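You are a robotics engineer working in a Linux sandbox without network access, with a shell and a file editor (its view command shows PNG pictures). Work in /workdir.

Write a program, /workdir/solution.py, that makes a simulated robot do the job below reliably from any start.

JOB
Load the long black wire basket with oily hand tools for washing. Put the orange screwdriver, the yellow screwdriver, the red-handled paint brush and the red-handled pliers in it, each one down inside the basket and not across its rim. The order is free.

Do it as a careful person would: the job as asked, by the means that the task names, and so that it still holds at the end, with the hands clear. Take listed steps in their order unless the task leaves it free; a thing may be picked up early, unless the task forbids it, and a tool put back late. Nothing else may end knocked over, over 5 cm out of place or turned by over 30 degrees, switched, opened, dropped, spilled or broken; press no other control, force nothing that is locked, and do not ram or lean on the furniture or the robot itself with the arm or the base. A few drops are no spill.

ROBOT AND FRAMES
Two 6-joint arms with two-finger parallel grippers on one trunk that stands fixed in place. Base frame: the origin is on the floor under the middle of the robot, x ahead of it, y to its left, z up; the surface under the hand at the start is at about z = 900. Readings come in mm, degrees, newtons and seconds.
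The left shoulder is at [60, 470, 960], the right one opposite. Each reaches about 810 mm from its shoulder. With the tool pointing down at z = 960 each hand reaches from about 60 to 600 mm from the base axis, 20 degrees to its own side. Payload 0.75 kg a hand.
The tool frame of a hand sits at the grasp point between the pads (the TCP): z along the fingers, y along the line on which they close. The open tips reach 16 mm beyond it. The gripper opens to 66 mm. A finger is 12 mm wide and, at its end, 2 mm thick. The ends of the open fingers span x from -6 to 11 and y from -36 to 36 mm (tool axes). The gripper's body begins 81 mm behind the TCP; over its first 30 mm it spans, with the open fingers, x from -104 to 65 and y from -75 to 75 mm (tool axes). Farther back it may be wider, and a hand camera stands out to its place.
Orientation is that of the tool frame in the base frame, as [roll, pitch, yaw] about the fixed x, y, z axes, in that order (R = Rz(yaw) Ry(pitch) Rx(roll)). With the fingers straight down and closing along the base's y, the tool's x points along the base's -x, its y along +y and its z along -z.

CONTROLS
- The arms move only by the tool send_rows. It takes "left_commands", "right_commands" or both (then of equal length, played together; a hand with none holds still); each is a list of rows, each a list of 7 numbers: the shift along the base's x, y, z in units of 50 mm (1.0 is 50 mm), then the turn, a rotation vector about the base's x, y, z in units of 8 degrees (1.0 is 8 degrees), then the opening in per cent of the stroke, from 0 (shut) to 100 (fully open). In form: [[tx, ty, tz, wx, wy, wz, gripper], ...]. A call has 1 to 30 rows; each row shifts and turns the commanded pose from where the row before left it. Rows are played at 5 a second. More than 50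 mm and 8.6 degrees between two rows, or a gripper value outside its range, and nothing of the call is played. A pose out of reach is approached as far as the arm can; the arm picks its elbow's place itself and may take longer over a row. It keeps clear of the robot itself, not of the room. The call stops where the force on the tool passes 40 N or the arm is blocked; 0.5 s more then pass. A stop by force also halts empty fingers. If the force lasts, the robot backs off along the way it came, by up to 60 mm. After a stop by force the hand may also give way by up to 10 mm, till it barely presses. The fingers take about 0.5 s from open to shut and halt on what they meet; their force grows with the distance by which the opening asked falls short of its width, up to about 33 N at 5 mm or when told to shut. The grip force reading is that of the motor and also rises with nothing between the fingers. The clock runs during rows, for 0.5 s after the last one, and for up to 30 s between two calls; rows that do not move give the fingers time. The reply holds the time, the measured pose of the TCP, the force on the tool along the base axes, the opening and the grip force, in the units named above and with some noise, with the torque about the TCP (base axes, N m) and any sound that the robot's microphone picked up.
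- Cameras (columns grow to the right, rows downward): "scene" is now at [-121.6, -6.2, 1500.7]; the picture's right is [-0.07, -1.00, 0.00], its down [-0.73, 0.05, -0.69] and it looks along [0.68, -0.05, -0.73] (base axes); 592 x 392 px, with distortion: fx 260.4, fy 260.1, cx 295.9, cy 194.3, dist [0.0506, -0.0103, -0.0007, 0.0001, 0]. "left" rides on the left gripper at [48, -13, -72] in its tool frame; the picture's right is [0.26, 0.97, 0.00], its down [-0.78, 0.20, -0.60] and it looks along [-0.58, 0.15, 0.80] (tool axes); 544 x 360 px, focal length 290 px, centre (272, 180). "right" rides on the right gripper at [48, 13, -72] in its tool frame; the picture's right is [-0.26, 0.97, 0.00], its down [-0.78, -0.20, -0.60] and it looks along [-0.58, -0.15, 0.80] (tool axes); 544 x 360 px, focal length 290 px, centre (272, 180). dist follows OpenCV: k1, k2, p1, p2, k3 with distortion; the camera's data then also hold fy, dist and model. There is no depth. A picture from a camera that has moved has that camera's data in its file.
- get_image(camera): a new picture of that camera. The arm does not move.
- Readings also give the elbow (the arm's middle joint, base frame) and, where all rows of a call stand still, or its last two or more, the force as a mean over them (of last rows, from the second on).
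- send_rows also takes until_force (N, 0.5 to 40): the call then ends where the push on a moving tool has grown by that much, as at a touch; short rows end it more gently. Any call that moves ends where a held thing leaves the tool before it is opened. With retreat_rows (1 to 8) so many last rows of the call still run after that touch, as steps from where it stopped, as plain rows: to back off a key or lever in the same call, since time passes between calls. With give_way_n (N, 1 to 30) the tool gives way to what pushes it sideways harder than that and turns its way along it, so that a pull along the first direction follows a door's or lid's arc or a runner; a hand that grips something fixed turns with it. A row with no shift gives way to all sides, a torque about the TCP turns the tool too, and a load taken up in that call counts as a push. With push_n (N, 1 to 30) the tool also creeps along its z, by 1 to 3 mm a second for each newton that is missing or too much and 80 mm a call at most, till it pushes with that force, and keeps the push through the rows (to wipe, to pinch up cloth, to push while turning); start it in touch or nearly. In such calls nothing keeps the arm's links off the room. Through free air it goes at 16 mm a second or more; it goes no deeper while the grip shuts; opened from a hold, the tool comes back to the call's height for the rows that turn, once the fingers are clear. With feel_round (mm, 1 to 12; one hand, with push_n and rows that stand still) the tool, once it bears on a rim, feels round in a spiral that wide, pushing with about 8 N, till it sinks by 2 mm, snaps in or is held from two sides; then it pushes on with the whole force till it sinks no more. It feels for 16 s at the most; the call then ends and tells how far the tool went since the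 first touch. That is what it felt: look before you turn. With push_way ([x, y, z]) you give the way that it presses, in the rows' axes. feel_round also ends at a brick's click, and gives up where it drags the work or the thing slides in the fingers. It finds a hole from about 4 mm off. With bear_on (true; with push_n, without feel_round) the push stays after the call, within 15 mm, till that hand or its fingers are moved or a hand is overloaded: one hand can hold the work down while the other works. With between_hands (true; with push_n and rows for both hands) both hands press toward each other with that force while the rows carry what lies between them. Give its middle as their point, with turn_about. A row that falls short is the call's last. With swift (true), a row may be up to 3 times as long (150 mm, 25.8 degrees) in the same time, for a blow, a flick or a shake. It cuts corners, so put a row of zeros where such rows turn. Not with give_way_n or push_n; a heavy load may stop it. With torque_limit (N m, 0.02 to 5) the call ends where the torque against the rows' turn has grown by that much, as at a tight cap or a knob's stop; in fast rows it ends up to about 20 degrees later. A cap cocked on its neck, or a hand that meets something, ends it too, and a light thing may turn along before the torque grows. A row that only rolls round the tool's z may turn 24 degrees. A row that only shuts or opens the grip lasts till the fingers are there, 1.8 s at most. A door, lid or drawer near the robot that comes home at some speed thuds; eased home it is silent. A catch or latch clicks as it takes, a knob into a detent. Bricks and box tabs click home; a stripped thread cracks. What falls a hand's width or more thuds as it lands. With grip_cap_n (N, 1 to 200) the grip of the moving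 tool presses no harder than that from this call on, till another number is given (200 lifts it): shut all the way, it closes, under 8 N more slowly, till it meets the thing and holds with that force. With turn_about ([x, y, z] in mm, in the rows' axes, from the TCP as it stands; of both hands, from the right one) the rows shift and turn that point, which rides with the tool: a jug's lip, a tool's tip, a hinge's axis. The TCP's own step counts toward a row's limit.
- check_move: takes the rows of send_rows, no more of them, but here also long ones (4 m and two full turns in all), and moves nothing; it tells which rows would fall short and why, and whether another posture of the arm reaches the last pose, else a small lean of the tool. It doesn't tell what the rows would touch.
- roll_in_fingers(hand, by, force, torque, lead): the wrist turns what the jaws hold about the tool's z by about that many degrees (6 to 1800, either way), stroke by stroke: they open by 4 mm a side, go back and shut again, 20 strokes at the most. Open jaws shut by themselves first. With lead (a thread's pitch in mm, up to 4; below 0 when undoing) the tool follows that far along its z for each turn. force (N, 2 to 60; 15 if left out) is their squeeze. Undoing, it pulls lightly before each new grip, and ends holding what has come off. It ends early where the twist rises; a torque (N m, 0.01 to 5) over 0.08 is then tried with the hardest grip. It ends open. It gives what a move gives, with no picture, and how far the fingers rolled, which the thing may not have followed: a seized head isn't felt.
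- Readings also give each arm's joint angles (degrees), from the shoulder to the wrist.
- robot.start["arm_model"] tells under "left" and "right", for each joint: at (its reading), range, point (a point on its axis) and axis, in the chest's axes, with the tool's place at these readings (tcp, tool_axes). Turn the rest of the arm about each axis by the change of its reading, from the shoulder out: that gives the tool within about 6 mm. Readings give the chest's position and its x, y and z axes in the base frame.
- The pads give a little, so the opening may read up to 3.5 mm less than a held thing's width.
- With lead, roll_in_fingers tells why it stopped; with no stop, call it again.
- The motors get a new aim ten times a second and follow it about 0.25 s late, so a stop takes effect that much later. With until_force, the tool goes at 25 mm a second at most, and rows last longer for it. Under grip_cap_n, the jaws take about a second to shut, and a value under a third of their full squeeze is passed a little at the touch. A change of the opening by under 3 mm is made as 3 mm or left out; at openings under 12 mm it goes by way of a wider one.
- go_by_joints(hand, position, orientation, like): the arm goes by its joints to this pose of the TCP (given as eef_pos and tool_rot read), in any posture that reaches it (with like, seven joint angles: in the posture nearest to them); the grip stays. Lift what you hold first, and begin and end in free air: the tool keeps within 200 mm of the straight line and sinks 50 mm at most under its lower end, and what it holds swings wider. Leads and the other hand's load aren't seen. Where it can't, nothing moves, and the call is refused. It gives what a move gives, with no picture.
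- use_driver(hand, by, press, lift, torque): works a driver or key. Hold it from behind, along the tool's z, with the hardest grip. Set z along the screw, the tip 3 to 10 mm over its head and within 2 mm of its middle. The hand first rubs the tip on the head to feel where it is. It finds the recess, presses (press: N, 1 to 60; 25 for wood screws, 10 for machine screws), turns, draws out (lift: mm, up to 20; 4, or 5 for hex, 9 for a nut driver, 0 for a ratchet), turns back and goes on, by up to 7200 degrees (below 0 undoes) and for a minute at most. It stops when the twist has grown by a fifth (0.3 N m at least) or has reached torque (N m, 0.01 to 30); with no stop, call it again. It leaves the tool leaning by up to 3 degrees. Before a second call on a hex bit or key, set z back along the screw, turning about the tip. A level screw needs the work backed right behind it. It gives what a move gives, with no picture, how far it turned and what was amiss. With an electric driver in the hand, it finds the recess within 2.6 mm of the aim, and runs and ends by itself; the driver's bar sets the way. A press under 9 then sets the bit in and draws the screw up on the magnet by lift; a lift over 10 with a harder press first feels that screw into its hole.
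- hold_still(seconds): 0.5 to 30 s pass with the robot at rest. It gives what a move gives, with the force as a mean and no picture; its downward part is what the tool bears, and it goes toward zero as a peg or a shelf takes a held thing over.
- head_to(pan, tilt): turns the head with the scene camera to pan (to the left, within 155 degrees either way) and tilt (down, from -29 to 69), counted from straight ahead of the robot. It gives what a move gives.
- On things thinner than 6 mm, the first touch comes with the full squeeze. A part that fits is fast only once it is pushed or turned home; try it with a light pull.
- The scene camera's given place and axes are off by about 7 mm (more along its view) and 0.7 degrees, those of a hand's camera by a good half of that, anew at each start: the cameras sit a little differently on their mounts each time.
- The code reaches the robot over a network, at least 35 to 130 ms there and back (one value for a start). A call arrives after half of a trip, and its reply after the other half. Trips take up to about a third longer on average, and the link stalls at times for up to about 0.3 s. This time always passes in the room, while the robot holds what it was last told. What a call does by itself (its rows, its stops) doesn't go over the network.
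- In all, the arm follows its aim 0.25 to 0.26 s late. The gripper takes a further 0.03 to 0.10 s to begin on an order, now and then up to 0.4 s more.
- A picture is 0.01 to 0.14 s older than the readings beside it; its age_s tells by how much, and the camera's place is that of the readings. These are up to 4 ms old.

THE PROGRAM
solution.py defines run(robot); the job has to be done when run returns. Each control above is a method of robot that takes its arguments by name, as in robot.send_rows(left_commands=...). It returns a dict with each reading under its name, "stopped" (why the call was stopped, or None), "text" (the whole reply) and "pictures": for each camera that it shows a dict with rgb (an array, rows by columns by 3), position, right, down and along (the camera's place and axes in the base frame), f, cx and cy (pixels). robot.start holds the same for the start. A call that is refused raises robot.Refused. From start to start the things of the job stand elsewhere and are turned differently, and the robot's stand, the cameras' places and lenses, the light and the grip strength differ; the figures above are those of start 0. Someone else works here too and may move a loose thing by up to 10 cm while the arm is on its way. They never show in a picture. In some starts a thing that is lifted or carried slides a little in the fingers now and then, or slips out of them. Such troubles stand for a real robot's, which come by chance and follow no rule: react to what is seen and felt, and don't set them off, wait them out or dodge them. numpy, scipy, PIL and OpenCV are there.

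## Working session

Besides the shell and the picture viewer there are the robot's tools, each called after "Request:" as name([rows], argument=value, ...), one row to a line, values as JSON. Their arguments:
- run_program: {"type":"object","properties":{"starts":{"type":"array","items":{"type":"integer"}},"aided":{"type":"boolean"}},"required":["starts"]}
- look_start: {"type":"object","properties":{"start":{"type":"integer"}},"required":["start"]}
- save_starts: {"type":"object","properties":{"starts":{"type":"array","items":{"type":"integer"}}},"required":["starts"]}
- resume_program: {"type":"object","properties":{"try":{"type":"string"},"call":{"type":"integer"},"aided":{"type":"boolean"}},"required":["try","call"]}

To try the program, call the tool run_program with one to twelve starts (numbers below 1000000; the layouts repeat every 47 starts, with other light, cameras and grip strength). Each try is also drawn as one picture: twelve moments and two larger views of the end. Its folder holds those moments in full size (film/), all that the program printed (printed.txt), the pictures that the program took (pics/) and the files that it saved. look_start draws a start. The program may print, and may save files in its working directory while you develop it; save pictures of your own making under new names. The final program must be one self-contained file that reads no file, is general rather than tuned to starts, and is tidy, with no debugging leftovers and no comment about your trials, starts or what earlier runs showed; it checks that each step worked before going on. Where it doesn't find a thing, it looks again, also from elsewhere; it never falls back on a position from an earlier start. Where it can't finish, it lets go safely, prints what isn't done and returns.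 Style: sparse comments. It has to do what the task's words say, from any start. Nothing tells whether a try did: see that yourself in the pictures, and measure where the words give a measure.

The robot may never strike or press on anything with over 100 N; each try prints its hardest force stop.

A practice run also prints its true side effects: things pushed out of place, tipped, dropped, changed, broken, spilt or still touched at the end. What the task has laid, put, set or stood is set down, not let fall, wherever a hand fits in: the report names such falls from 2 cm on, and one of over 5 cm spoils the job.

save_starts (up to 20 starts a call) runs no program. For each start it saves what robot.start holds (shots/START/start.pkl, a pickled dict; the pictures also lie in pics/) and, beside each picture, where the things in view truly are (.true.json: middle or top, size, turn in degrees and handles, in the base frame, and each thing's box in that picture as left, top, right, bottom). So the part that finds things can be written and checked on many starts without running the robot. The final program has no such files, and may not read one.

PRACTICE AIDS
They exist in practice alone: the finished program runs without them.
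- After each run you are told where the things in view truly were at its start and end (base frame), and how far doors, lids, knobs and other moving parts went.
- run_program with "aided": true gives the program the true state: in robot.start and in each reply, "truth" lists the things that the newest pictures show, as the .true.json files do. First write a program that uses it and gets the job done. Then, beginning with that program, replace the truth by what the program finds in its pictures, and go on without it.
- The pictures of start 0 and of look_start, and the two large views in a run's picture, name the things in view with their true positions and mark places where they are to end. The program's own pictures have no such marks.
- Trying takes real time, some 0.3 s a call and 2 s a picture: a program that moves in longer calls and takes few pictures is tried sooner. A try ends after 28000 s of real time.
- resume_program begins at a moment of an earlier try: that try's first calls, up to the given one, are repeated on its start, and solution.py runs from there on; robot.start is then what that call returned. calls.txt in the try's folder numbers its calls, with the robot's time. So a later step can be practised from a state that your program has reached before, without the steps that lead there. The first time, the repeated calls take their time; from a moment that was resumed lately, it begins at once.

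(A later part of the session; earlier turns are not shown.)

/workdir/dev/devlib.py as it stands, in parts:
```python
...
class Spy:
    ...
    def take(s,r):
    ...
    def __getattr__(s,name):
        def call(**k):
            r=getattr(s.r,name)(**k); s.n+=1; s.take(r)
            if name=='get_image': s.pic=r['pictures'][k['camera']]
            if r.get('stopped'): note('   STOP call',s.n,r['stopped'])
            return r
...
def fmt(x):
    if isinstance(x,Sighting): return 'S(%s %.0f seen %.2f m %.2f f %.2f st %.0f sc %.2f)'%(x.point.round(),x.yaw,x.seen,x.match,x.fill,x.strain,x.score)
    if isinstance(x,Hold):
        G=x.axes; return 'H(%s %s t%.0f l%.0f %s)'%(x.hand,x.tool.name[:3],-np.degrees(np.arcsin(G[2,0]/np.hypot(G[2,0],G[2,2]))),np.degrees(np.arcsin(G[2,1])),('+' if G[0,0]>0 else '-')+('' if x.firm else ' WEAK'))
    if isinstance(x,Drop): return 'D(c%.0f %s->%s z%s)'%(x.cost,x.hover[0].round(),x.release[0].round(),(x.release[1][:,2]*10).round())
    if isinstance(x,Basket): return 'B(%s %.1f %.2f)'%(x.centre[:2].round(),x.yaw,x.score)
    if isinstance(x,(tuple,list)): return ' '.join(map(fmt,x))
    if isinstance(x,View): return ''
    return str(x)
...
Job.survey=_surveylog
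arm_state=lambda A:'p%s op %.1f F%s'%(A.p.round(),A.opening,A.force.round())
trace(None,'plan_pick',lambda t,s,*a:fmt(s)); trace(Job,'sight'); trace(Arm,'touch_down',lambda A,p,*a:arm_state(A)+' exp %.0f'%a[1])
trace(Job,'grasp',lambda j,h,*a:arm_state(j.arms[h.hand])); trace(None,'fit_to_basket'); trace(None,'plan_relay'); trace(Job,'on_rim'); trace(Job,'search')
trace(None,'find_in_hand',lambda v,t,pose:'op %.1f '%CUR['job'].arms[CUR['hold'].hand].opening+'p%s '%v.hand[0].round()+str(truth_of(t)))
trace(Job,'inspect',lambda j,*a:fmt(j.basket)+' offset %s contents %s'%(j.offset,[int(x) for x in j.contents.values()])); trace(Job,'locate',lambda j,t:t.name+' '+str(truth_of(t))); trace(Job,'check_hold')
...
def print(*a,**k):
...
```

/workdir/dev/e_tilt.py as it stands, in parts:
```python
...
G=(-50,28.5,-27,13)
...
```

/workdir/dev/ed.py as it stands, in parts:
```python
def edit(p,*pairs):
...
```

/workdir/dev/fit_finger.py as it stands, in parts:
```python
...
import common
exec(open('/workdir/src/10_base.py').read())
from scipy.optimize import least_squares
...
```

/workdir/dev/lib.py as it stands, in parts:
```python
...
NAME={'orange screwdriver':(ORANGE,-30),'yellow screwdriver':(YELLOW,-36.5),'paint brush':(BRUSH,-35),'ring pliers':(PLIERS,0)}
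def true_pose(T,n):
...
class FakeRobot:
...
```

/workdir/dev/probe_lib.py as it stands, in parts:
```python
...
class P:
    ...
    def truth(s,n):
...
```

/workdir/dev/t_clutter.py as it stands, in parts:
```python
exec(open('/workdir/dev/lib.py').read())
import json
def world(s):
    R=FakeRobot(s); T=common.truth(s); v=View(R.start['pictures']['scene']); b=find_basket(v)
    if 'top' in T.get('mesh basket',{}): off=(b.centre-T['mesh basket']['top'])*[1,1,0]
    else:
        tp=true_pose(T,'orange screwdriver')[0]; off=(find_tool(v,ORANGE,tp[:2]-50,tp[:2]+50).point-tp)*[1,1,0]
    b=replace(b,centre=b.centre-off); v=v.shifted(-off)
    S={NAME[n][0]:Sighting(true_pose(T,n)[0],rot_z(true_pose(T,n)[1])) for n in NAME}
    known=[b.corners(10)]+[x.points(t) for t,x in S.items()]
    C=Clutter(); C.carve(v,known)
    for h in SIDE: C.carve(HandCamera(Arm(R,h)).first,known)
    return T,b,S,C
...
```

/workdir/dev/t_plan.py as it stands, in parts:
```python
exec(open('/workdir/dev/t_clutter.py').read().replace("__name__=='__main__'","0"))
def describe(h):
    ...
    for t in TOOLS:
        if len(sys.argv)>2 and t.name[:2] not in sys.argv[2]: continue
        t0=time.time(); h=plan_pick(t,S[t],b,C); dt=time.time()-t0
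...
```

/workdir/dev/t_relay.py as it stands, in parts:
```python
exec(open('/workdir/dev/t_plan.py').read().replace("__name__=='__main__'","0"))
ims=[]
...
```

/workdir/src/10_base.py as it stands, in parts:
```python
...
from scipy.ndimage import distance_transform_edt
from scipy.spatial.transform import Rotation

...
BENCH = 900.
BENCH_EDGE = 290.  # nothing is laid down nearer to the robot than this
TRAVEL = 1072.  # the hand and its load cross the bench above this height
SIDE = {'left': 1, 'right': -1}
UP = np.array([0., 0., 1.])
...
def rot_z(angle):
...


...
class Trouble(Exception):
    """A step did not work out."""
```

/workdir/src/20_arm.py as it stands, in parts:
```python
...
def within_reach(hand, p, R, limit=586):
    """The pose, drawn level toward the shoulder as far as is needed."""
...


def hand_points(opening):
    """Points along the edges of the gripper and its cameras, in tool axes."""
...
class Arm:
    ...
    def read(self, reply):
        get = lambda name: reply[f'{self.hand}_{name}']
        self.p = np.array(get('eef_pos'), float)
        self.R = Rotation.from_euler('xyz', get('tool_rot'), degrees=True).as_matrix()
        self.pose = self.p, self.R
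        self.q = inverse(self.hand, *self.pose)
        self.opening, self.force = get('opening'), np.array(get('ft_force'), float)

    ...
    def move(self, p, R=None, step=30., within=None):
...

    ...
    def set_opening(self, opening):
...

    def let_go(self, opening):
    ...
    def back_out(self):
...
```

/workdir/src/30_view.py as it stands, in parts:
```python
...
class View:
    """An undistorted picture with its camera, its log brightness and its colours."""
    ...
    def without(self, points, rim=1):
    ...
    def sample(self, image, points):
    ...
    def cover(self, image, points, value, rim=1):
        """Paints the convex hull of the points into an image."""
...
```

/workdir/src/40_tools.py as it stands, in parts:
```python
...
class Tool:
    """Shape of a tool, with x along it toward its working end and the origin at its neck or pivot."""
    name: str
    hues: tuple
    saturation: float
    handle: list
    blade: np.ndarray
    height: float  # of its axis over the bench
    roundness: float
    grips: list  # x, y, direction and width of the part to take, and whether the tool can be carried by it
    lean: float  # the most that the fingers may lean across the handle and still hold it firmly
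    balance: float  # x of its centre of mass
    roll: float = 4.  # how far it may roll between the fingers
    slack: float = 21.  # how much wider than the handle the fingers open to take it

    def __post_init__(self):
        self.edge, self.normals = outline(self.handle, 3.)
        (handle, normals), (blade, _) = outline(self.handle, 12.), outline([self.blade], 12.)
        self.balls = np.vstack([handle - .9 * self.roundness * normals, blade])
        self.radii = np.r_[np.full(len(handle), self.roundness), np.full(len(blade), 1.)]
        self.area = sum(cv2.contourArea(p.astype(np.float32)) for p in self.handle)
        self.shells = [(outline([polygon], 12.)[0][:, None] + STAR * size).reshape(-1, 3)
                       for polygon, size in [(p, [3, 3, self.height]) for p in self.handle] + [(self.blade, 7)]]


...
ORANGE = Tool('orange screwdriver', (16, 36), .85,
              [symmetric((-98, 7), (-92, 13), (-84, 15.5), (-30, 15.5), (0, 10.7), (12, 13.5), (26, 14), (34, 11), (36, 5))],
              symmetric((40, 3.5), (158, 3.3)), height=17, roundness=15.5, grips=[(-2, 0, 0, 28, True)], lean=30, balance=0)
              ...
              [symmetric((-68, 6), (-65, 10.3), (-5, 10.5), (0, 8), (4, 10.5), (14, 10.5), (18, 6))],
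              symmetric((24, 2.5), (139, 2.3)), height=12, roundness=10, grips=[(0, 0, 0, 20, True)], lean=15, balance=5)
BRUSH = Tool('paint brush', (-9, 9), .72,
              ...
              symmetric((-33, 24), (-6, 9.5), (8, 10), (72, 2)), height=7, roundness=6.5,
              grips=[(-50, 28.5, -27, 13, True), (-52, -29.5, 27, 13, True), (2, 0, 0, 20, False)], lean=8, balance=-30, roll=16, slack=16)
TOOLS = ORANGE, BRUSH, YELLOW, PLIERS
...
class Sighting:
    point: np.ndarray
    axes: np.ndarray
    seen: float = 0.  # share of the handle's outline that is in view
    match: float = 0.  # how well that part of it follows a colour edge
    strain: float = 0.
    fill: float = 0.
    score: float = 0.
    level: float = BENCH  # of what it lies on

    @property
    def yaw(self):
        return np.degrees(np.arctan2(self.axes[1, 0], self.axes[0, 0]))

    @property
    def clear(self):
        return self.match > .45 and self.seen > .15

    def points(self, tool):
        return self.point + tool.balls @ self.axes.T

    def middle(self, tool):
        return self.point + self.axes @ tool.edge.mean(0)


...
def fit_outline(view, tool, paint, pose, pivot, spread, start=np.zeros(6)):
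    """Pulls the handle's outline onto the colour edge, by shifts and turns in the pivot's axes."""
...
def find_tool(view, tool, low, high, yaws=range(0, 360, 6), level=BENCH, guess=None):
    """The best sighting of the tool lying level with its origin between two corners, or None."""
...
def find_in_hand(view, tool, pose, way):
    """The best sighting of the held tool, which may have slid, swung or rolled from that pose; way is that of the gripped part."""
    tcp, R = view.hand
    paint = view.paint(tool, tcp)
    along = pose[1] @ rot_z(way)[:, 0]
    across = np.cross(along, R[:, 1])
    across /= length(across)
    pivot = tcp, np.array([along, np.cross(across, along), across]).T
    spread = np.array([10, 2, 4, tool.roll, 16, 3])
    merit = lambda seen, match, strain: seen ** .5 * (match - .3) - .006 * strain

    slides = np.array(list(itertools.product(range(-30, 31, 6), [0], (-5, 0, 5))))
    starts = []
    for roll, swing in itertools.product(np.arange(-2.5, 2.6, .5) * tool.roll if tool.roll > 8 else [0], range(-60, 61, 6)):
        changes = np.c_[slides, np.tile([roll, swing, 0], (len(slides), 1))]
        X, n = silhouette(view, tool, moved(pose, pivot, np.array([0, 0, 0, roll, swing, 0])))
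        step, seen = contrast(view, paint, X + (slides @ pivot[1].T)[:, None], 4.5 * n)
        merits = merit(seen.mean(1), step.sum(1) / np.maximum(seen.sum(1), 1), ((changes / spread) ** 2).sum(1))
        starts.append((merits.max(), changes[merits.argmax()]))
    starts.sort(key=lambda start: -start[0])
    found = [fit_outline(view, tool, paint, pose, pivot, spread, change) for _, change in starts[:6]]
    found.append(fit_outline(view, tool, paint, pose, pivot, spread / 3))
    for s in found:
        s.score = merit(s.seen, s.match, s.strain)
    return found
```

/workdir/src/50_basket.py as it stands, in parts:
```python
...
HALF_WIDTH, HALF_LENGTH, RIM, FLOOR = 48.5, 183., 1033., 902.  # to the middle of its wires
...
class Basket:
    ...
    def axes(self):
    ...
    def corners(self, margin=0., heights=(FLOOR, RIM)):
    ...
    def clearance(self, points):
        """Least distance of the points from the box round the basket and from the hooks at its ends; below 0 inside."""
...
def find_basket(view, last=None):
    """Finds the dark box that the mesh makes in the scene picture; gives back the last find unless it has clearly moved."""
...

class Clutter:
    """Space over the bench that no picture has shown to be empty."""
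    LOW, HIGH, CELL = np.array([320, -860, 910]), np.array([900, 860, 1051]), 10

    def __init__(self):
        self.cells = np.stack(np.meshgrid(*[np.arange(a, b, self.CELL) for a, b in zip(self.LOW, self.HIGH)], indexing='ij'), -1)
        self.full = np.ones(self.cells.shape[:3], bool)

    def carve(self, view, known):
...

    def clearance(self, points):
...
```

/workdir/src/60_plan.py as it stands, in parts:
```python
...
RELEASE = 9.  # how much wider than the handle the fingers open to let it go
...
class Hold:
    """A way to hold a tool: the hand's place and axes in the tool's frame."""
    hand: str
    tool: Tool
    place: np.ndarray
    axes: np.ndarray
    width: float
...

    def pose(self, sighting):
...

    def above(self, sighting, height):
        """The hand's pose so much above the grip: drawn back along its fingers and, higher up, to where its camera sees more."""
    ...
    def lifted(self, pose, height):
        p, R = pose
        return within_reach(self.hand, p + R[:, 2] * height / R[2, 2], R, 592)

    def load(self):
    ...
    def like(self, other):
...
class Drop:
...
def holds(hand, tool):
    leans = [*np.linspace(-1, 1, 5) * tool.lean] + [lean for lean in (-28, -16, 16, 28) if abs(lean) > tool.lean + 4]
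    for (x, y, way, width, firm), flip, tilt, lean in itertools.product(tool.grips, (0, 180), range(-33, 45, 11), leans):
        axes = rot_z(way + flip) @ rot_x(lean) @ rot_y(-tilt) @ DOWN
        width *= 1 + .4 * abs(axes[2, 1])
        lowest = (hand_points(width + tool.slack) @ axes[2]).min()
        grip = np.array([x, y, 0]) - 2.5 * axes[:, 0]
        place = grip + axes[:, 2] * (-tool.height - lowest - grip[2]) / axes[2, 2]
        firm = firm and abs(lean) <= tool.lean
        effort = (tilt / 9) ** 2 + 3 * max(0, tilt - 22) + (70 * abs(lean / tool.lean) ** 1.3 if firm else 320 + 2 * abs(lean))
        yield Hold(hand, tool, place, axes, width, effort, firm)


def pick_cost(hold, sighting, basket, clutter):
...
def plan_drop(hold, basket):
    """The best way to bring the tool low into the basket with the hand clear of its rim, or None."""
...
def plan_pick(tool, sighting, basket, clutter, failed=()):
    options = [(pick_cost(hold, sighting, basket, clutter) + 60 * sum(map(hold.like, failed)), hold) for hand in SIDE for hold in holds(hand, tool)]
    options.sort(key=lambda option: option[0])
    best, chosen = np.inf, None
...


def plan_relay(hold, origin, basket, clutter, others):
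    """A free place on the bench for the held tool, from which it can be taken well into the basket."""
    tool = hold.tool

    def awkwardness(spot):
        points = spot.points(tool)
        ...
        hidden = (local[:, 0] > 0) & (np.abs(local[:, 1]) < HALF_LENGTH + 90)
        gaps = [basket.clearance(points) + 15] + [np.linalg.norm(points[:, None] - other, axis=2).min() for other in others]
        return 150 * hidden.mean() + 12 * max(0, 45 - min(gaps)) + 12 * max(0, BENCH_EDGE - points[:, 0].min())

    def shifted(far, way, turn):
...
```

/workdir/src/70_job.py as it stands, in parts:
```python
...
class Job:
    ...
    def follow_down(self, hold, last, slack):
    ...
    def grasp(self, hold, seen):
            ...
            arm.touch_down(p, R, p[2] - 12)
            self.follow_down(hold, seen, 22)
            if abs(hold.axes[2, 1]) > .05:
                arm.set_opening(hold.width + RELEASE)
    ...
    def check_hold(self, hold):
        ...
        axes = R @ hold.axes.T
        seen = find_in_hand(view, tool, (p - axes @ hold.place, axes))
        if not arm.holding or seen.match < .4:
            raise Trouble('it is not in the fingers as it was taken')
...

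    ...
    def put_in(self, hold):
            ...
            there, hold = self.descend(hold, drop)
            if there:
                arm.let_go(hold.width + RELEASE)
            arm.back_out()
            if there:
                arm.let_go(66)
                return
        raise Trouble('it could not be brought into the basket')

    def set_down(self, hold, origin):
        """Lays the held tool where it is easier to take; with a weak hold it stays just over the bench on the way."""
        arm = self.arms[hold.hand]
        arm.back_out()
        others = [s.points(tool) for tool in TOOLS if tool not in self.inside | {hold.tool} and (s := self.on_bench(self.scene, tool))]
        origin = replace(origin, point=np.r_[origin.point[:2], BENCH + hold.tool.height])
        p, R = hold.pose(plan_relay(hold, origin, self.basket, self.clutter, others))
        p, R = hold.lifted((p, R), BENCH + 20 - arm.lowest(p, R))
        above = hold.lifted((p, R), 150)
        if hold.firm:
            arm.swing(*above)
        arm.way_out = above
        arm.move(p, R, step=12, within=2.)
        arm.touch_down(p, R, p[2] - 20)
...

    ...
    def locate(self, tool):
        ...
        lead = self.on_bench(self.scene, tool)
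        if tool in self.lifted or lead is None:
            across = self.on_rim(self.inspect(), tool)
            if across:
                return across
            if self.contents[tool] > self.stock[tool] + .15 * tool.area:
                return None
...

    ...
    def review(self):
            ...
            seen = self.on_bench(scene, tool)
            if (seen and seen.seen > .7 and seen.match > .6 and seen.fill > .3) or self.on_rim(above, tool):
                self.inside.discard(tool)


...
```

View /workdir/pics/z.png

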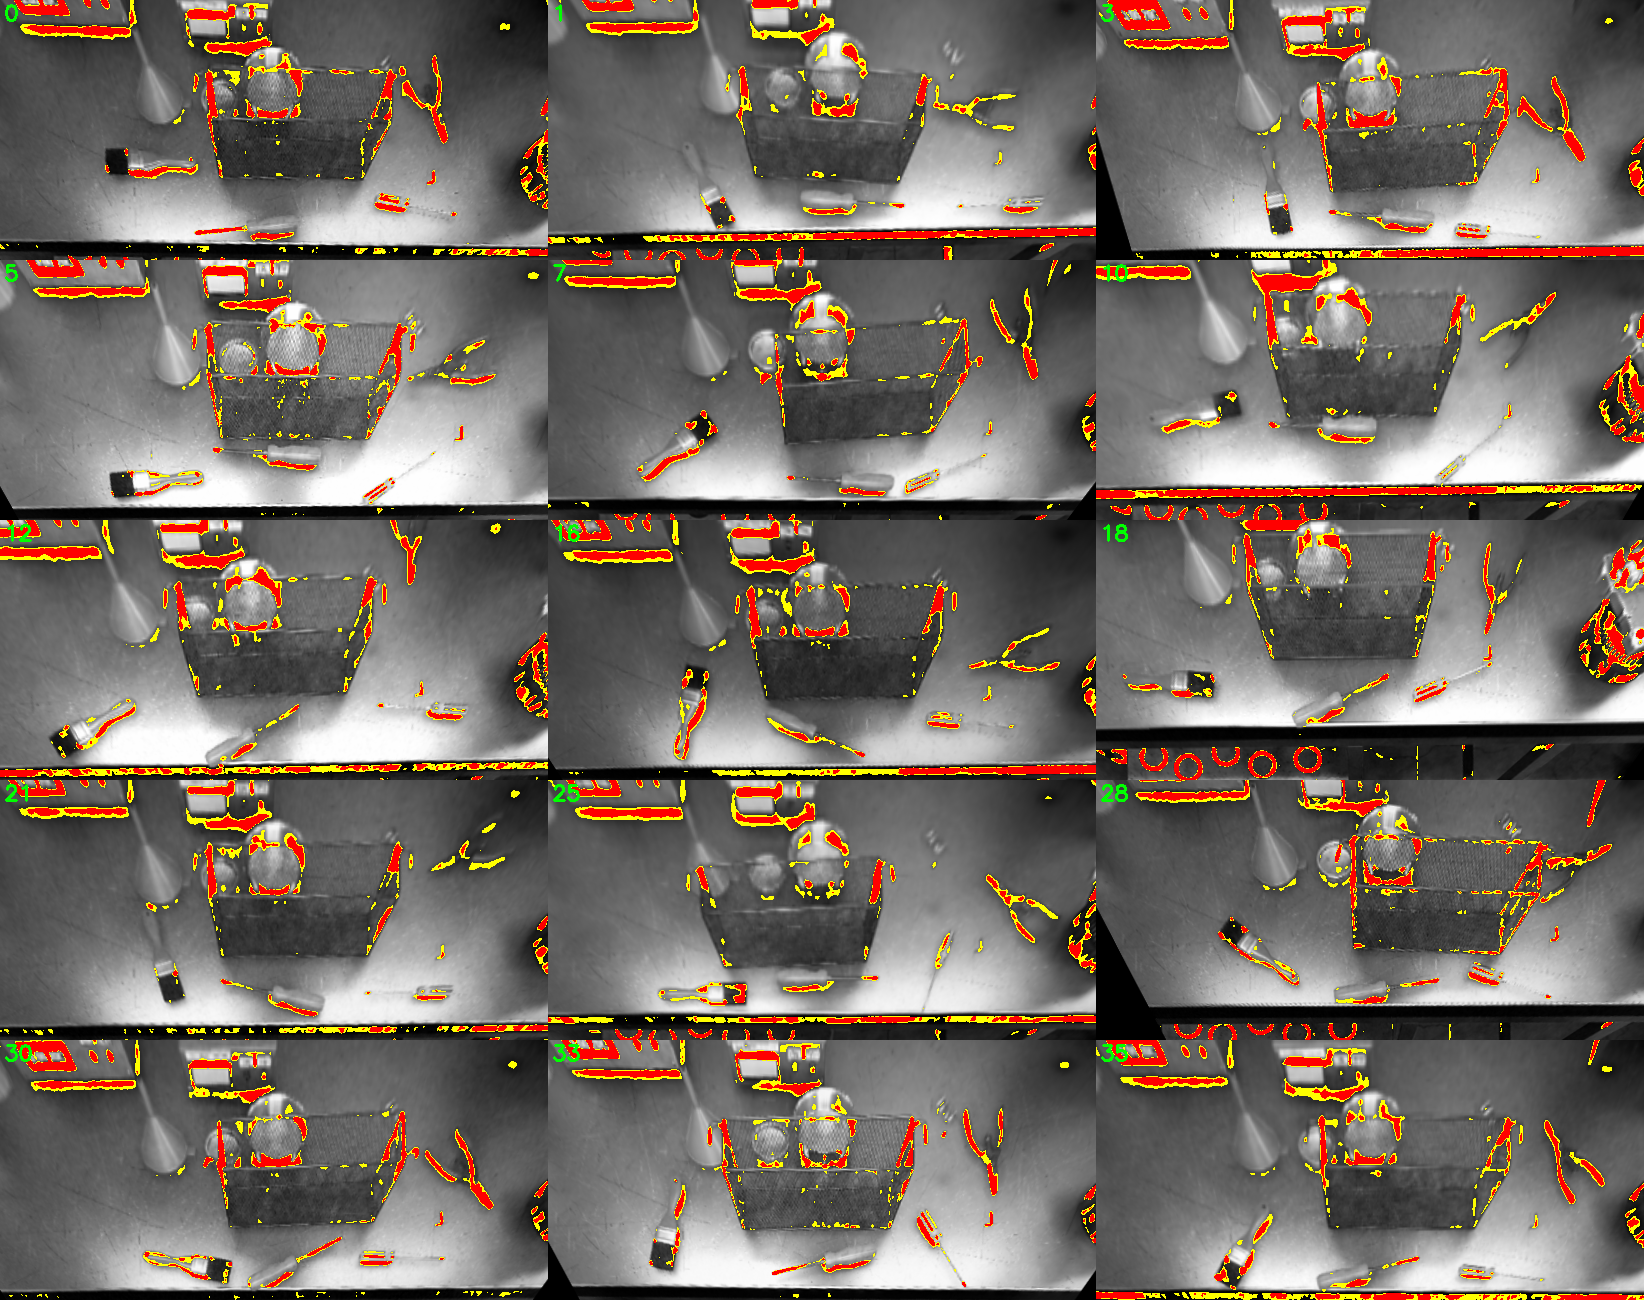

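```bash
cd /workdir && python3 - <<'E'
import sys
sys.path.insert(0,'/workdir/dev'); from ed import edit
edit('src/10_base.py',("BENCH_EDGE = 290.  # nothing is laid down nearer to the robot than this\n",""))
edit('src/50_basket.py',("class Clutter:",'''def bench_grid(xs, ys):
    return np.stack(np.broadcast_arrays(xs[:, None], ys, BENCH), -1)


def bench_edge(view):
    """The x at which the bench's light top begins."""
    xs = np.arange(150, 450, 3.)
    light = np.median(view.sample(view.light, bench_grid(xs, np.arange(-400, 401, 10.))), 1)
    return xs[2 + np.argmax(light[4:] - light[:-4])]


def litter(view):
    """Places on the bench where the scene picture shows some small thing."""
    light, kernel = cv2.GaussianBlur(view.light, (0, 0), .7), np.ones((7, 7))
    marks = np.maximum(cv2.morphologyEx(light, cv2.MORPH_BLACKHAT, kernel), .8 * cv2.morphologyEx(light, cv2.MORPH_TOPHAT, kernel))
    grid = bench_grid(np.arange(bench_edge(view) + 40, 850, 6.), np.arange(-750, 750, 6.))
    return grid[view.sample(cv2.dilate(marks * view.free, np.ones((2, 2))), grid) > .19]


class Clutter:'''))
E
cat > dev/t_speck.py <<'E'
exec(open('/workdir/dev/t_clutter.py').read().replace("__name__=='__main__'","0"))
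ims=[]
for s in range(36):
    R=FakeRobot(s); T=common.truth(s); v=View(R.start['pictures']['scene']); b=find_basket(v)
    tp=true_pose(T,'orange screwdriver')[0]; off=(find_tool(v,ORANGE,tp[:2]-50,tp[:2]+50).point-tp)*[1,1,0]; b=replace(b,centre=b.centre-off); v=v.shifted(-off)
    S={NAME[n][0]:Sighting(true_pose(T,n)[0],rot_z(true_pose(T,n)[1])) for n in NAME}
    w=v.without(b.corners(35,(FLOOR,RIM+15)),3)
    for t,x in S.items():
        for shell in t.shells: w=w.without(x.point+shell@x.axes.T,7)
    P=litter(w); hk=T.get('hex key',{}).get('centre')
    near=np.linalg.norm(P-hk,axis=1)<30 if hk else np.zeros(len(P),bool)
    front=(P[:,0]<620)&(P[:,1]>-600)&(P[:,1]<600)&~near
    print(s,'edge %.0f'%bench_edge(v),hk and hk[0]-bench_edge(v),'hex pts',near.sum(),'other',front.sum(),P[front][::max(1,front.sum()//3),:2].astype(int).tolist(),'min tool x %.0f'%(min(x.points(t)[:,0].min() for t,x in S.items())-bench_edge(v)))
E
python3 dev/t_speck.py
```

```text
0 edge 231 173.0 hex pts 21 other 18 [[523, 264], [535, 204], [541, 216]] min tool x 14
1 edge 276 178.0 hex pts 14 other 0 [] min tool x 7
2 edge 270 None hex pts 0 other 316 [[352, 18], [448, -594], [496, -552], [616, -582]] min tool x 33
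3 edge 234 170.0 hex pts 16 other 35 [[352, 312], [526, 210], [538, 198], [562, 192]] min tool x 11
4 edge 234 170.0 hex pts 14 other 9 [[520, 282], [526, 294], [544, 252]] min tool x 7
5 edge 216 188.0 hex pts 0 other 123 [[256, -240], [310, -12], [328, 42]] min tool x 23
6 edge 282 172.0 hex pts 17 other 28 [[568, 228], [574, 270], [586, 210], [610, 198]] min tool x 15
7 edge 228 176.0 hex pts 13 other 19 [[526, 234], [532, 240], [550, 204], [562, 204]] min tool x 29
8 edge 285 169.0 hex pts 16 other 7 [[583, 246], [589, 246], [595, 246], [601, 246]] min tool x 12
9 edge 231 173.0 hex pts 19 other 36 [[511, 174], [517, 210], [529, 156]] min tool x -9
10 edge 285 169.0 hex pts 14 other 5 [[475, -408], [481, -408], [481, -402], [487, -408], [487, -402]] min tool x -2
11 edge 237 167.0 hex pts 16 other 32 [[517, 222], [523, 252], [535, 198], [553, 198]] min tool x 9
12 edge 231 173.0 hex pts 15 other 30 [[409, -414], [523, 300], [529, 330]] min tool x 2
13 edge 279 175.0 hex pts 20 other 38 [[565, 222], [571, 270], [583, 204], [601, 198]] min tool x 41
14 edge 288 166.0 hex pts 19 other 30 [[484, -450], [580, 240], [592, 210]] min tool x -23
15 edge 276 178.0 hex pts 0 other 11 [[370, -330], [382, -378], [580, 246], [586, 246]] min tool x 82
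16 edge 228 176.0 hex pts 13 other 31 [[406, -468], [520, 246], [532, 210], [550, 198]] min tool x 19
17 edge 231 173.0 hex pts 17 other 12 [[511, 222], [511, 258], [517, 222]] min tool x 21
18 edge 330 None hex pts 0 other 95 [[460, -594], [514, -348], [544, -582], [616, 342]] min tool x 4
19 edge 276 178.0 hex pts 15 other 22 [[556, 186], [562, 216], [580, 150], [592, 156]] min tool x 62
20 edge 234 170.0 hex pts 12 other 34 [[514, 180], [520, 222], [532, 156], [562, 144]] min tool x -1
21 edge 228 176.0 hex pts 15 other 18 [[514, 240], [526, 222], [532, 216]] min tool x 41
22 edge 234 170.0 hex pts 22 other 43 [[352, 306], [520, 264], [532, 204], [562, 186]] min tool x 7
23 edge 246 158.0 hex pts 18 other 48 [[328, 264], [544, 204], [556, 240]] min tool x -25
24 edge 300 154.0 hex pts 13 other 25 [[484, -390], [592, 276], [598, 264], [610, 270]] min tool x -31
25 edge 285 169.0 hex pts 12 other 0 [] min tool x -3
26 edge 234 170.0 hex pts 17 other 28 [[526, 228], [544, 132], [556, 138], [568, 192]] min tool x 16
27 edge 291 163.0 hex pts 0 other 166 [[355, -132], [481, -504], [559, -516], [619, -534]] min tool x -34
28 edge 282 172.0 hex pts 18 other 57 [[478, -504], [580, 192], [592, 240]] min tool x 8
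29 edge 255 149.0 hex pts 40 other 173 [[331, 300], [439, -468], [541, 228], [619, -564]] min tool x -24
30 edge 231 173.0 hex pts 19 other 20 [[511, 210], [517, 264], [529, 204], [571, 180]] min tool x 6
31 edge 285 169.0 hex pts 16 other 18 [[475, -456], [595, 210], [607, 204]] min tool x 14
32 edge 234 170.0 hex pts 0 other 39 [[358, 312], [520, 258], [532, 204]] min tool x -5
33 edge 246 158.0 hex pts 17 other 15 [[286, 108], [316, 408], [388, 396]] min tool x -12
34 edge 234 None hex pts 0 other 22 [[388, -498], [406, -504], [538, 150], [550, 150]] min tool x 21
35 edge 231 173.0 hex pts 13 other 29 [[517, 228], [523, 258], [529, 258], [541, 204]] min tool x -1
```

```bash
cd /workdir && python3 - <<'E'
import sys
sys.path.insert(0,'/workdir/dev'); from ed import edit
edit('src/40_tools.py',
("grips=[(-50, 28.5, -27, 13, True), (-52, -29.5, 27, 13, True), (2, 0, 0, 20, False)], lean=8, balance=-30, roll=16, slack=16)",
 "grips=[(-44, -24, 29, 13, True), (-66, 35, -22, 13, True), (-44, 24, -29, 13, True), (2, 0, 0, 20, False)],\n              lean=8, balance=-30, roll=16, slack=19)"),
("    grips: list  # x, y, direction and width of the part to take, and whether the tool can be carried by it","    grips: list  # best first: x, y, direction and width of the part to take, and whether the tool can be carried by it"),
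("    slack: float = 21.","    doubt: float = .08  # how much better a new pose in the hand has to fit than the old one\n    slack: float = 21."),
("lean=15, balance=5)","lean=15, balance=5, doubt=.3)"),
('''    found.append(fit_outline(view, tool, paint, pose, pivot, spread / 3))
    for s in found:
        s.score = merit(s.seen, s.match, s.strain)
    return found
''','''    stayed = fit_outline(view, tool, paint, pose, pivot, spread / 3)
    return max(found + [stayed], key=lambda s: merit(s.seen, s.match, s.strain) + tool.doubt * (s is stayed and s.match > .35))
'''),
('''    def points(self, tool):''','''    @property
    def plain(self):
        return self.match > .6 and self.seen > .7 and self.fill > .3

    def points(self, tool):'''))
edit('src/60_plan.py',
("    tool: Tool\n    place","    tool: Tool\n    grip: tuple\n    place"),
('''        p, R = pose
        return within_reach(self.hand, p + R[:, 2] * height / R[2, 2], R, 592)
''','''        """The pose raised as nearly straight up as the pads allow."""
        p, R = pose
        way = UP - R[:, 1] * R[2, 1]
        return within_reach(self.hand, p + way * height / way[2], R, 592)
'''),
('''    for (x, y, way, width, firm), flip, tilt, lean in itertools.product(tool.grips, (0, 180), range(-33, 45, 11), leans):
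''','''    for (rank, grip), flip, tilt, lean in itertools.product(enumerate(tool.grips), (0, 180), range(-33, 45, 11), leans):
        x, y, way, width, firm = grip
'''),
('''        grip = np.array([x, y, 0]) - 2.5 * axes[:, 0]
        place = grip + axes[:, 2] * (-tool.height - lowest - grip[2]) / axes[2, 2]
        firm = firm and abs(lean) <= tool.lean
        effort = (tilt / 9) ** 2 + 3 * max(0, tilt - 22) + (70 * abs(lean / tool.lean) ** 1.3 if firm else 320 + 2 * abs(lean))
        yield Hold(hand, tool, place, axes, width, effort, firm)
''','''        aim = np.array([x, y, 0]) - 2.5 * axes[:, 0]
        place = aim + axes[:, 2] * (-tool.height - lowest - aim[2]) / axes[2, 2]
        firm = firm and abs(lean) <= tool.lean and tilt < 40
        effort = (tilt / 9) ** 2 + 3 * max(0, tilt - 22) + (70 * (rank + abs(lean / tool.lean) ** 1.3) if firm else 320 + 2 * abs(lean) + 10 * rank)
        yield Hold(hand, tool, grip, place, axes, width, effort, firm)
'''),
('''    options = [(pick_cost(hold, sighting, basket, clutter) + 60 * sum(map(hold.like, failed)), hold) for hand in SIDE for hold in holds(hand, tool)]
''','''    mistrust = lambda hold: sum(60 * hold.like(other) + 30 * (hold.grip == other.grip) for other in failed)
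    options = [(pick_cost(hold, sighting, basket, clutter) + mistrust(hold), hold) for hand in SIDE for hold in holds(hand, tool)]
'''),
("def plan_relay(hold, origin, basket, clutter, others):","def plan_relay(hold, origin, basket, clutter, others, edge):"),
('''        gaps = [basket.clearance(points) + 15] + [np.linalg.norm(points[:, None] - other, axis=2).min() for other in others]
        return 150 * hidden.mean() + 12 * max(0, 45 - min(gaps)) + 12 * max(0, BENCH_EDGE - points[:, 0].min())
''','''        gap = taken.query(points)[0].min()
        cramped = np.maximum(0, [30 - basket.clearance(points), 45 - gap, edge + 50 - points[:, 0].min()])
        return 150 * hidden.mean() + 12 * cramped.sum() + max(0, 90 - gap)
'''),
('''    tool = hold.tool

    def awkwardness''','''    tool, taken = hold.tool, KDTree(np.vstack([basket.corners(heights=[RIM]), *others]))

    def awkwardness'''))
edit('src/10_base.py',("from scipy.spatial.transform","from scipy.spatial import KDTree\nfrom scipy.spatial.transform"))
edit('src/70_job.py',
('''            self.follow_down(hold, seen, 22)
''','''            if arm.p[2] - hold.pose(self.follow_down(hold, seen, 22))[0][2] > 5.5:
                raise Trouble('a finger has not come down to the bench')
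'''),
("seen = find_in_hand(view, tool, (p - axes @ hold.place, axes))","seen = find_in_hand(view, tool, (p - axes @ hold.place, axes), hold.grip[2])"),
("seen.match < .4:","seen.match < .33:"),
('''            if there:
                arm.let_go(hold.width + RELEASE)
            arm.back_out()
            if there:
                arm.let_go(66)
                return
        raise Trouble('it could not be brought into the basket')
''','''            if there:
                return self.release(hold)
            arm.back_out()
        raise Trouble('it could not be brought into the basket')

    def release(self, hold):
        """Lets go and draws back; shutting the fingers then shows whether the tool has stayed on one of them."""
        arm = self.arms[hold.hand]
        low, high = arm.pose, arm.way_out
        arm.let_go(hold.width + RELEASE)
        for wider in (2, 3):
            arm.move(*high, step=15)
            arm.set_opening(0)
            arm.set_opening(0)
            if arm.opening < 3.5:
                break
            arm.move(*low, step=12)
            arm.let_go(hold.width + wider * RELEASE)
        arm.back_out()
        arm.let_go(66)
'''),
('''        origin = replace(origin, point=np.r_[origin.point[:2], BENCH + hold.tool.height])
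        p, R = hold.pose(plan_relay(hold, origin, self.basket, self.clutter, others))
''','''        bare = self.scene.without(self.basket.corners(20), 3)
        for shell in hold.tool.shells:
            bare.cover(bare.free, origin.point + shell @ origin.axes.T, 0, 5)
        origin = replace(origin, point=np.r_[origin.point[:2], BENCH + hold.tool.height])
        p, R = hold.pose(plan_relay(hold, origin, self.basket, self.clutter, others + [litter(bare)], bench_edge(self.scene)))
'''),
('''        if tool in self.lifted or lead is None:
            across''','''        if lead is None or (tool in self.lifted and not lead.plain):
            across'''),
("self.contents[tool] > self.stock[tool] + .15 * tool.area:","self.contents[tool] > 1.1 * self.stock[tool] + .15 * tool.area:"),
("if (seen and seen.seen > .7 and seen.match > .6 and seen.fill > .3) or","if (seen and seen.plain) or"))
edit('dev/devlib.py',("lambda v,t,pose:","lambda v,t,pose,w:"),("('+' if G[0,0]>0 else '-')+","('+' if G[0,0]>0 else '-')+(' g%d'%x.tool.grips.index(x.grip) if len(x.tool.grips)>1 else '')+"),
("s.n+=1; s.take(r)\n","s.n+=1; s.take(r); s.last=r\n"),("arm_state=lambda A:'p%s op %.1f F%s'%(A.p.round(),A.opening,A.force.round())","arm_state=lambda A:'p%s op %.1f g%.0f F%s'%(A.p.round(),A.opening,SPY.last[A.hand+'_grip_force'],SPY.last[A.hand+'_ft_force'])"))
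edit('src/20_arm.py',("self.opening, self.force = get('opening'), np.array(get('ft_force'), float)","self.opening = get('opening')"))
edit('dev/t_plan.py',("('+' if G[0,0]>0 else '-')+","('+' if G[0,0]>0 else '-')+' g%d'%h.tool.grips.index(h.grip)+"),("t.name[:2] not in sys.argv[2]","t.name[:2] not in sys.argv[2:]"))
E
cat dev/t_relay.py; (timeout 570 python3 dev/t_plan.py 'range(0,18)' > /tmp/a.txt &) ; timeout 570 python3 dev/t_plan.py 'range(18,36)' > /tmp/b.txt; sleep 8; cat /tmp/a.txt /tmp/b.txt | awk '$2=="pli" || /WEAK/ || /NONE/ || /pc *[0-9][0-9][0-9]/ || /pc *[4-9][0-9] /'; cat /tmp/a.txt /tmp/b.txt | wc -l
```

```text
exec(open('/workdir/dev/t_plan.py').read().replace("__name__=='__main__'","0"))
ims=[]
for s,name,move in eval(sys.argv[1]):
    T,b,S,C=world(s); t=[t for t in TOOLS if t.name[:2]==name][0]
    if move: S[t]=Sighting(np.r_[b.centre[:2]+move[:2],BENCH+t.height],rot_z(move[2]))
    h=plan_pick(t,S[t],b,C); im,px=plan_view(T,b,S,C,.45)
    if h is None: print(s,name,'no pick'); continue
    t0=time.time(); r=plan_relay(h,S[t],b,C,[x.points(o) for o,x in S.items() if TOOLS.index(o)>TOOLS.index(t)]); dt=time.time()-t0
    h2=plan_pick(t,r,b,C)
    print(s,name,describe(h),'pc%.0f'%pick_cost(h,S[t],b,C),S[t].point,round(S[t].yaw),'->',r.point,round(r.yaw),'%.1fs'%dt,'then',describe(h2),'pc%.0f'%pick_cost(h2,r,b,C),describe_drop(h2,plan_drop(h2,b),b))
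    cv2.polylines(im,[cv2.convexHull(px(r.points(t)))],True,(0,255,255)); ims.append(im)
sheet(ims,2)
 0 pai l t 22 l  2 + g0 pc265 s414 | c180 z1054 com1028 low 956 pit 40 rol -0 m20 s570 1.8s
 0 pli r t -0 l  0 + g0 pc  0 s559 | c216 z1072 com1049 low 983 pit-10 rol-60 m16 s491 1.1s
 1 ora r t -0 l-30 + g0 pc 70 s457 | c157 z1045 com1032 low 929 pit 40 rol-20 m20 s566 1.8s
 1 pli r t-11 l  0 + g0 pc 13 s575 | c197 z1065 com1032 low 979 pit 30 rol-60 m16 s535 1.4s
 2 ora l t-11 l-15 - g0 pc 50 s481 | c175 z1043 com1039 low 937 pit 40 rol 10 m27 s569 2.4s
 2 pai l t-33 l  0 + g0 pc147 s269 | c134 z1026 com1002 low 941 pit 30 rol 20 m20 s566 2.8s
 2 pli r t -0 l -4 + g0 pc 32 s569 | c204 z1069 com1053 low 957 pit-30 rol-60 m16 s556 1.2s
 3 pai l t 22 l  0 + g0 pc198 s406 | c180 z1052 com1027 low 955 pit 40 rol  0 m20 s572 2.4s
 3 pli r t-22 l  0 + g0 pc  6 s532 | c158 z1051 com1016 low 949 pit 40 rol-60 m16 s529 1.4s
 4 pli r t-22 l  0 + g0 pc  6 s541 | c158 z1051 com1016 low 949 pit 40 rol-60 m16 s550 1.2s
 5 ora r t -0 l-30 - g0 pc168 s490 | c159 z1040 com1030 low 928 pit 40 rol 40 m20 s572 1.0s
 5 pli r t-11 l  0 + g0 pc 10 s573 | c197 z1065 com1032 low 979 pit 30 rol-60 m16 s544 1.7s
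 6 pai l t-33 l  0 - g0 pc227 s434 | c232 z1062 com1048 low1000 pit 20 rol-30 m20 s571 2.1s
 6 yel r t-33 l  7 + g0 pc 63 s368 | c141 z1011 com1001 low 954 pit 20 rol-10 m20 s556 0.6s
 6 pli r t 22 l  0 + g0 pc  6 s550 | c224 z1053 com1072 low 964 pit-40 rol 60 m16 s563 1.2s
 7 pli r t-11 l  4 - g0 pc 64 s546 | c198 z1068 com1051 low 955 pit-30 rol-60 m16 s473 1.6s
 8 pli r t-22 l  4 - g0 pc 68 s586 | c197 z1069 com1055 low 947 pit-40 rol-60 m16 s556 0.9s
 9 pli r t 22 l  0 + g0 pc 26 s498 | c222 z1053 com1072 low 964 pit-40 rol 60 m16 s546 1.1s
10 ora r t 22 l-30 - g0 pc256 s511 | c188 z1060 com1049 low 946 pit 40 rol-20 m27 s559 1.2s
10 pai l t -0 l  0 + g0 pc 92 s423 | c183 z1056 com1031 low 952 pit 40 rol-30 m23 s576 2.6s
10 pli r t 22 l  0 - g0 pc  6 s530 | c170 z1048 com1017 low 964 pit 30 rol-60 m16 s567 1.3s
11 pli r t 22 l  0 - g0 pc 18 s506 | c166 z1048 com1017 low 964 pit 30 rol-60 m16 s552 1.1s
12 pli r t 33 l  0 + g3 WEAK pc402 s571 | c153 z1058 com1030 low 922 pit-40 rol 60 m16 s540 0.4s
13 ora r t -0 l-30 + g0 pc 70 s546 | c171 z1052 com1039 low 936 pit 40 rol-10 m20 s568 2.1s
13 pai l t-22 l  5 + g0 pc126 s461 | c212 z1058 com1040 low 983 pit 20 rol 60 m20 s567 2.4s
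13 pli r t-22 l  0 - g0 pc 96 s554 | c226 z1057 com1073 low 965 pit-40 rol 60 m16 s562 1.1s
14 pli r t-22 l  4 - g0 pc 36 s540 | c197 z1069 com1055 low 947 pit-40 rol-60 m16 s549 1.0s
15 ora r t 11 l-30 + g0 pc 71 s490 | c177 z1041 com1031 low 960 pit-40 rol-50 m20 s568 1.1s
15 pli r t-11 l  0 + g0 pc  1 s536 | c197 z1065 com1032 low 979 pit 30 rol-60 m16 s565 1.5s
16 pai l t -0 l  0 - g0 pc155 s360 | c185 z1054 com1032 low 953 pit 40 rol-30 m23 s576 2.8s
16 pli r t-11 l -4 + g0 pc102 s514 | c186 z1061 com1027 low 974 pit 30 rol-60 m16 s560 1.3s
17 pli r t-11 l  0 + g0 pc  3 s565 | c193 z1068 com1035 low 968 pit 40 rol-60 m16 s550 1.1s
18 pli r t 22 l  0 + g0 pc  6 s561 | c283 z1057 com1075 low 992 pit-20 rol 60 m16 s577 1.0s
19 ora r t-22 l-15 + g0 pc 48 s563 | c146 z1022 com1012 low 932 pit 30 rol-20 m27 s572 2.2s
19 pli r t-11 l  0 + g0 pc  2 s564 | c193 z1068 com1035 low 968 pit 40 rol-60 m16 s538 1.3s
20 pai l t-33 l  0 + g0 pc178 s310 | c204 z1050 com1033 low 978 pit 20 rol 50 m20 s574 2.6s
20 pli r t-11 l  0 + g0 pc  2 s484 | c191 z1068 com1035 low 968 pit 40 rol-60 m16 s556 1.2s
21 pai l t 22 l  0 + g0 pc193 s402 | c183 z1052 com1027 low 955 pit 40 rol  0 m20 s574 2.2s
21 pli r t-33 l  0 - g0 pc 94 s528 | c208 z1073 com1061 low 953 pit-40 rol-60 m16 s547 1.2s
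22 pli r t -0 l  0 - g0 pc  0 s521 | c213 z1073 com1054 low 971 pit-20 rol-60 m16 s485 1.6s
23 pli r t-33 l  0 + g0 pc 17 s568 | c141 z1044 com1007 low 940 pit 40 rol-60 m16 s551 1.1s
24 pli r t 22 l  0 - g0 pc  6 s524 | c171 z1048 com1017 low 964 pit 30 rol-60 m16 s567 1.1s
25 ora l t -0 l 30 - g0 pc 86 s546 | c163 z1040 com1030 low 927 pit 40 rol-40 m20 s576 1.5s
25 pli r t-22 l  4 - g0 pc250 s559 | c206 z1071 com1054 low 957 pit-30 rol-60 m16 s564 1.2s
26 pli r t 22 l  0 - g0 pc 24 s517 | c166 z1048 com1017 low 964 pit 30 rol-60 m16 s522 1.0s
27 pli r t -0 l  0 + g0 pc  0 s562 | c216 z1072 com1049 low 983 pit-10 rol-60 m16 s523 1.0s
28 pli r t 22 l  0 - g0 pc  6 s496 | c165 z1053 com1022 low 955 pit 40 rol-60 m16 s551 0.9s
29 ora r t-33 l 15 - g0 pc 46 s565 | c166 z1022 com1015 low 970 pit-20 rol -0 m20 s558 1.2s
29 pai l t 11 l  0 + g0 pc 47 s344 | c205 z1070 com1045 low 966 pit 40 rol-30 m23 s572 2.6s
29 pli r t-11 l  0 + g0 pc 18 s481 | c193 z1068 com1035 low 968 pit 40 rol-60 m16 s550 1.1s
30 pli r t-22 l  0 + g0 pc 10 s509 | c158 z1051 com1016 low 949 pit 40 rol-60 m16 s542 1.0s
31 pai l t-33 l  0 + g0 pc180 s296 | c198 z1050 com1033 low 978 pit 20 rol 50 m20 s567 2.7s
31 pli r t-11 l  4 - g0 pc 30 s544 | c198 z1068 com1051 low 955 pit-30 rol-60 m16 s536 1.0s
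32 pli r t-33 l  0 + g0 pc 15 s329 | c142 z1044 com1007 low 940 pit 40 rol-60 m16 s566 1.2s
33 pli r t-11 l  0 + g0 pc 13 s575 | c197 z1065 com1032 low 979 pit 30 rol-60 m16 s546 1.8s
34 ora r t 22 l-15 + g0 pc 47 s479 | c145 z1019 com1013 low 943 pit-40 rol-20 m20 s570 2.3s
34 pai l t-33 l  0 + g0 pc184 s358 | c199 z1050 com1033 low 978 pit 20 rol 50 m20 s570 2.8s
34 yel r t-11 l 15 + g0 pc 90 s476 | c132 z1027 com1012 low 925 pit 40 rol 20 m33 s569 0.3s
34 pli r t-33 l  0 + g0 pc 13 s495 | c141 z1044 com1007 low 940 pit 40 rol-60 m16 s539 0.7s
35 pli r t -0 l  0 - g0 pc 74 s530 | c213 z1073 com1054 low 971 pit-20 rol-60 m16 s462 1.1s
144
```

```bash
cd /workdir && cat > dev/t_opts.py <<'E'
exec(open('/workdir/dev/t_plan.py').read().replace("__name__=='__main__'","0"))
for s,name in eval(sys.argv[1]):
    T,b,S,C=world(s); t=[t for t in TOOLS if t.name[:2]==name][0]; x=S[t]
    O=sorted([(pick_cost(h,x,b,C),h) for hand in SIDE for h in holds(hand,t)],key=lambda o:o[0]); best=plan_pick(t,x,b,C)
    print(s,name,x.point,round(x.yaw),'basket',b.centre[:2],T.get('funnel',{}).get('centre'))
    for c,h in [(pick_cost(best,x,b,C),best)]+O[:int(sys.argv[2])]:
        p,R=h.pose(x); down,up=[h.above(x,k) for k in (0,30,60,90,120)],[h.lifted((p,R),k) for k in (60,90,120)]
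        pts=hand_points(h.width+t.slack); cl=lambda path,pts:C.clearance(np.vstack([p+pts@R.T for p,R in path])).min()
        d=plan_drop(h,b)
        print('   ',describe(h),'pc%3.0f eff %2.0f view %3.0f clutter down %2.0f up %2.0f load %2.0f basket %2.0f'%(c,h.effort,(x.middle(t)-h.above(x,165)[0])@R[:,0],cl(down,pts),cl(up,pts),cl(up,h.load()),b.clearance(np.vstack([p+pts@R.T for p,R in down+up]))),'drop',d and round(d.cost))
E
python3 dev/t_opts.py '[(0,"pa"),(2,"pa"),(3,"pa"),(6,"pa"),(16,"pa"),(20,"pa"),(31,"pa"),(25,"pl"),(10,"or")]' 2
```

```text
0 pa [426.6 236.  908. ] 91 basket [445. -80.] [580.0, 240.0, 962.0]
    l t 22 l  2 + g0 pc265 eff 34 view -51 clutter down  0 up  0 load 32 basket 43 drop 180
    l t-33 l -2 - g0 pc253 eff 42 view -23 clutter down  0 up  0 load 32 basket 92 drop 215
    l t-33 l  0 - g0 pc260 eff 13 view -23 clutter down  0 up  0 load 28 basket 92 drop 214
2 pa [374.1 351.6 908. ] 4 basket [495.  70.] [630.0, 390.0, 962.0]
    l t-33 l  0 + g0 pc147 eff 13 view -41 clutter down 130 up 130 load  0 basket 74 drop 134
    l t -0 l  0 + g0 pc134 eff  0 view -58 clutter down 80 up 89 load  0 basket 37 drop 159
    l t -0 l  0 - g0 pc134 eff  0 view -37 clutter down 41 up 67 load  0 basket 38 drop 158
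3 pa [408.2 218.3 908. ] -168 basket [ 435.  -107.5] [580.0, 240.0, 962.0]
    l t 22 l  0 + g0 pc198 eff  6 view -51 clutter down  0 up 50 load  0 basket 30 drop 180
    l t-22 l  0 - g0 pc189 eff  6 view -30 clutter down 32 up 37 load  0 basket 30 drop 202
    l t-33 l  0 - g0 pc195 eff 13 view -23 clutter down 51 up 50 load  0 basket 31 drop 215
6 pa [481.3 259.3 908. ] 97 basket [498.  -76.5] None
    l t-33 l  0 - g0 pc227 eff 13 view -23 clutter down  0 up  0 load 10 basket 111 drop 232
    l t-33 l  0 - g0 pc227 eff 13 view -23 clutter down  0 up  0 load 10 basket 111 drop 232
    l t-33 l -2 - g0 pc231 eff 42 view -23 clutter down  0 up  0 load 14 basket 112 drop 236
16 pa [325.9 295.9 908. ] -13 basket [445. -80.] [580.0, 240.0, 962.0]
    l t -0 l  0 - g0 pc155 eff  0 view -37 clutter down 30 up 41 load  0 basket 111 drop 185
    l t -0 l  0 + g0 pc153 eff  0 view -58 clutter down 64 up 81 load  0 basket 110 drop 189
    l t 11 l  0 - g0 pc155 eff  1 view -35 clutter down 52 up 70 load  0 basket 118 drop 220
20 pa [382.2 294.7 908. ] -65 basket [ 453.1 -130.1] None
    l t-33 l  0 + g0 pc178 eff 13 view -41 clutter down 89 up 93 load  0 basket 191 drop 204
    l t -0 l  0 + g0 pc164 eff  0 view -58 clutter down 42 up 54 load  0 basket 124 drop 252
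    l t-11 l  0 + g0 pc166 eff  1 view -56 clutter down 51 up 67 load  0 basket 155 drop 252
31 pa [406.6 317.1 908. ] -33 basket [509.6 -82.2] None
    l t-33 l  0 + g0 pc180 eff 13 view -41 clutter down 118 up 117 load  0 basket 167 drop 198
    l t 11 l  0 - g0 pc168 eff  1 view -35 clutter down 57 up 75 load  0 basket 116 drop 254
    l t -0 l  0 - g0 pc168 eff  0 view -37 clutter down 24 up 46 load  0 basket 102 drop 249
25 pl [ 579.8 -506.4  906. ] 47 basket [453.  33.] None
    r t-22 l  4 - g0 pc250 eff 34 view -28 clutter down 22 up 37 load  0 basket 230 drop 206
    r t-22 l  0 - g0 pc217 eff  6 view -22 clutter down 30 up 36 load  0 basket 222 drop 249
    r t 22 l  0 + g0 pc222 eff  6 view -43 clutter down 14 up 41 load  0 basket 218 drop 248
10 or [409.  34. 920.] 88 basket [495. -30.] [630.0, 290.0, 962.0]
    r t 22 l-30 - g0 pc256 eff 76 view -15 clutter down 216 up 236 load 152 basket  6 drop 188
    l t-11 l 30 + g0 pc251 eff 71 view -74 clutter down 208 up 230 load 152 basket  7 drop 203
    r t 11 l-30 - g0 pc251 eff 71 view -18 clutter down 199 up 235 load 152 basket  7 drop 194
```

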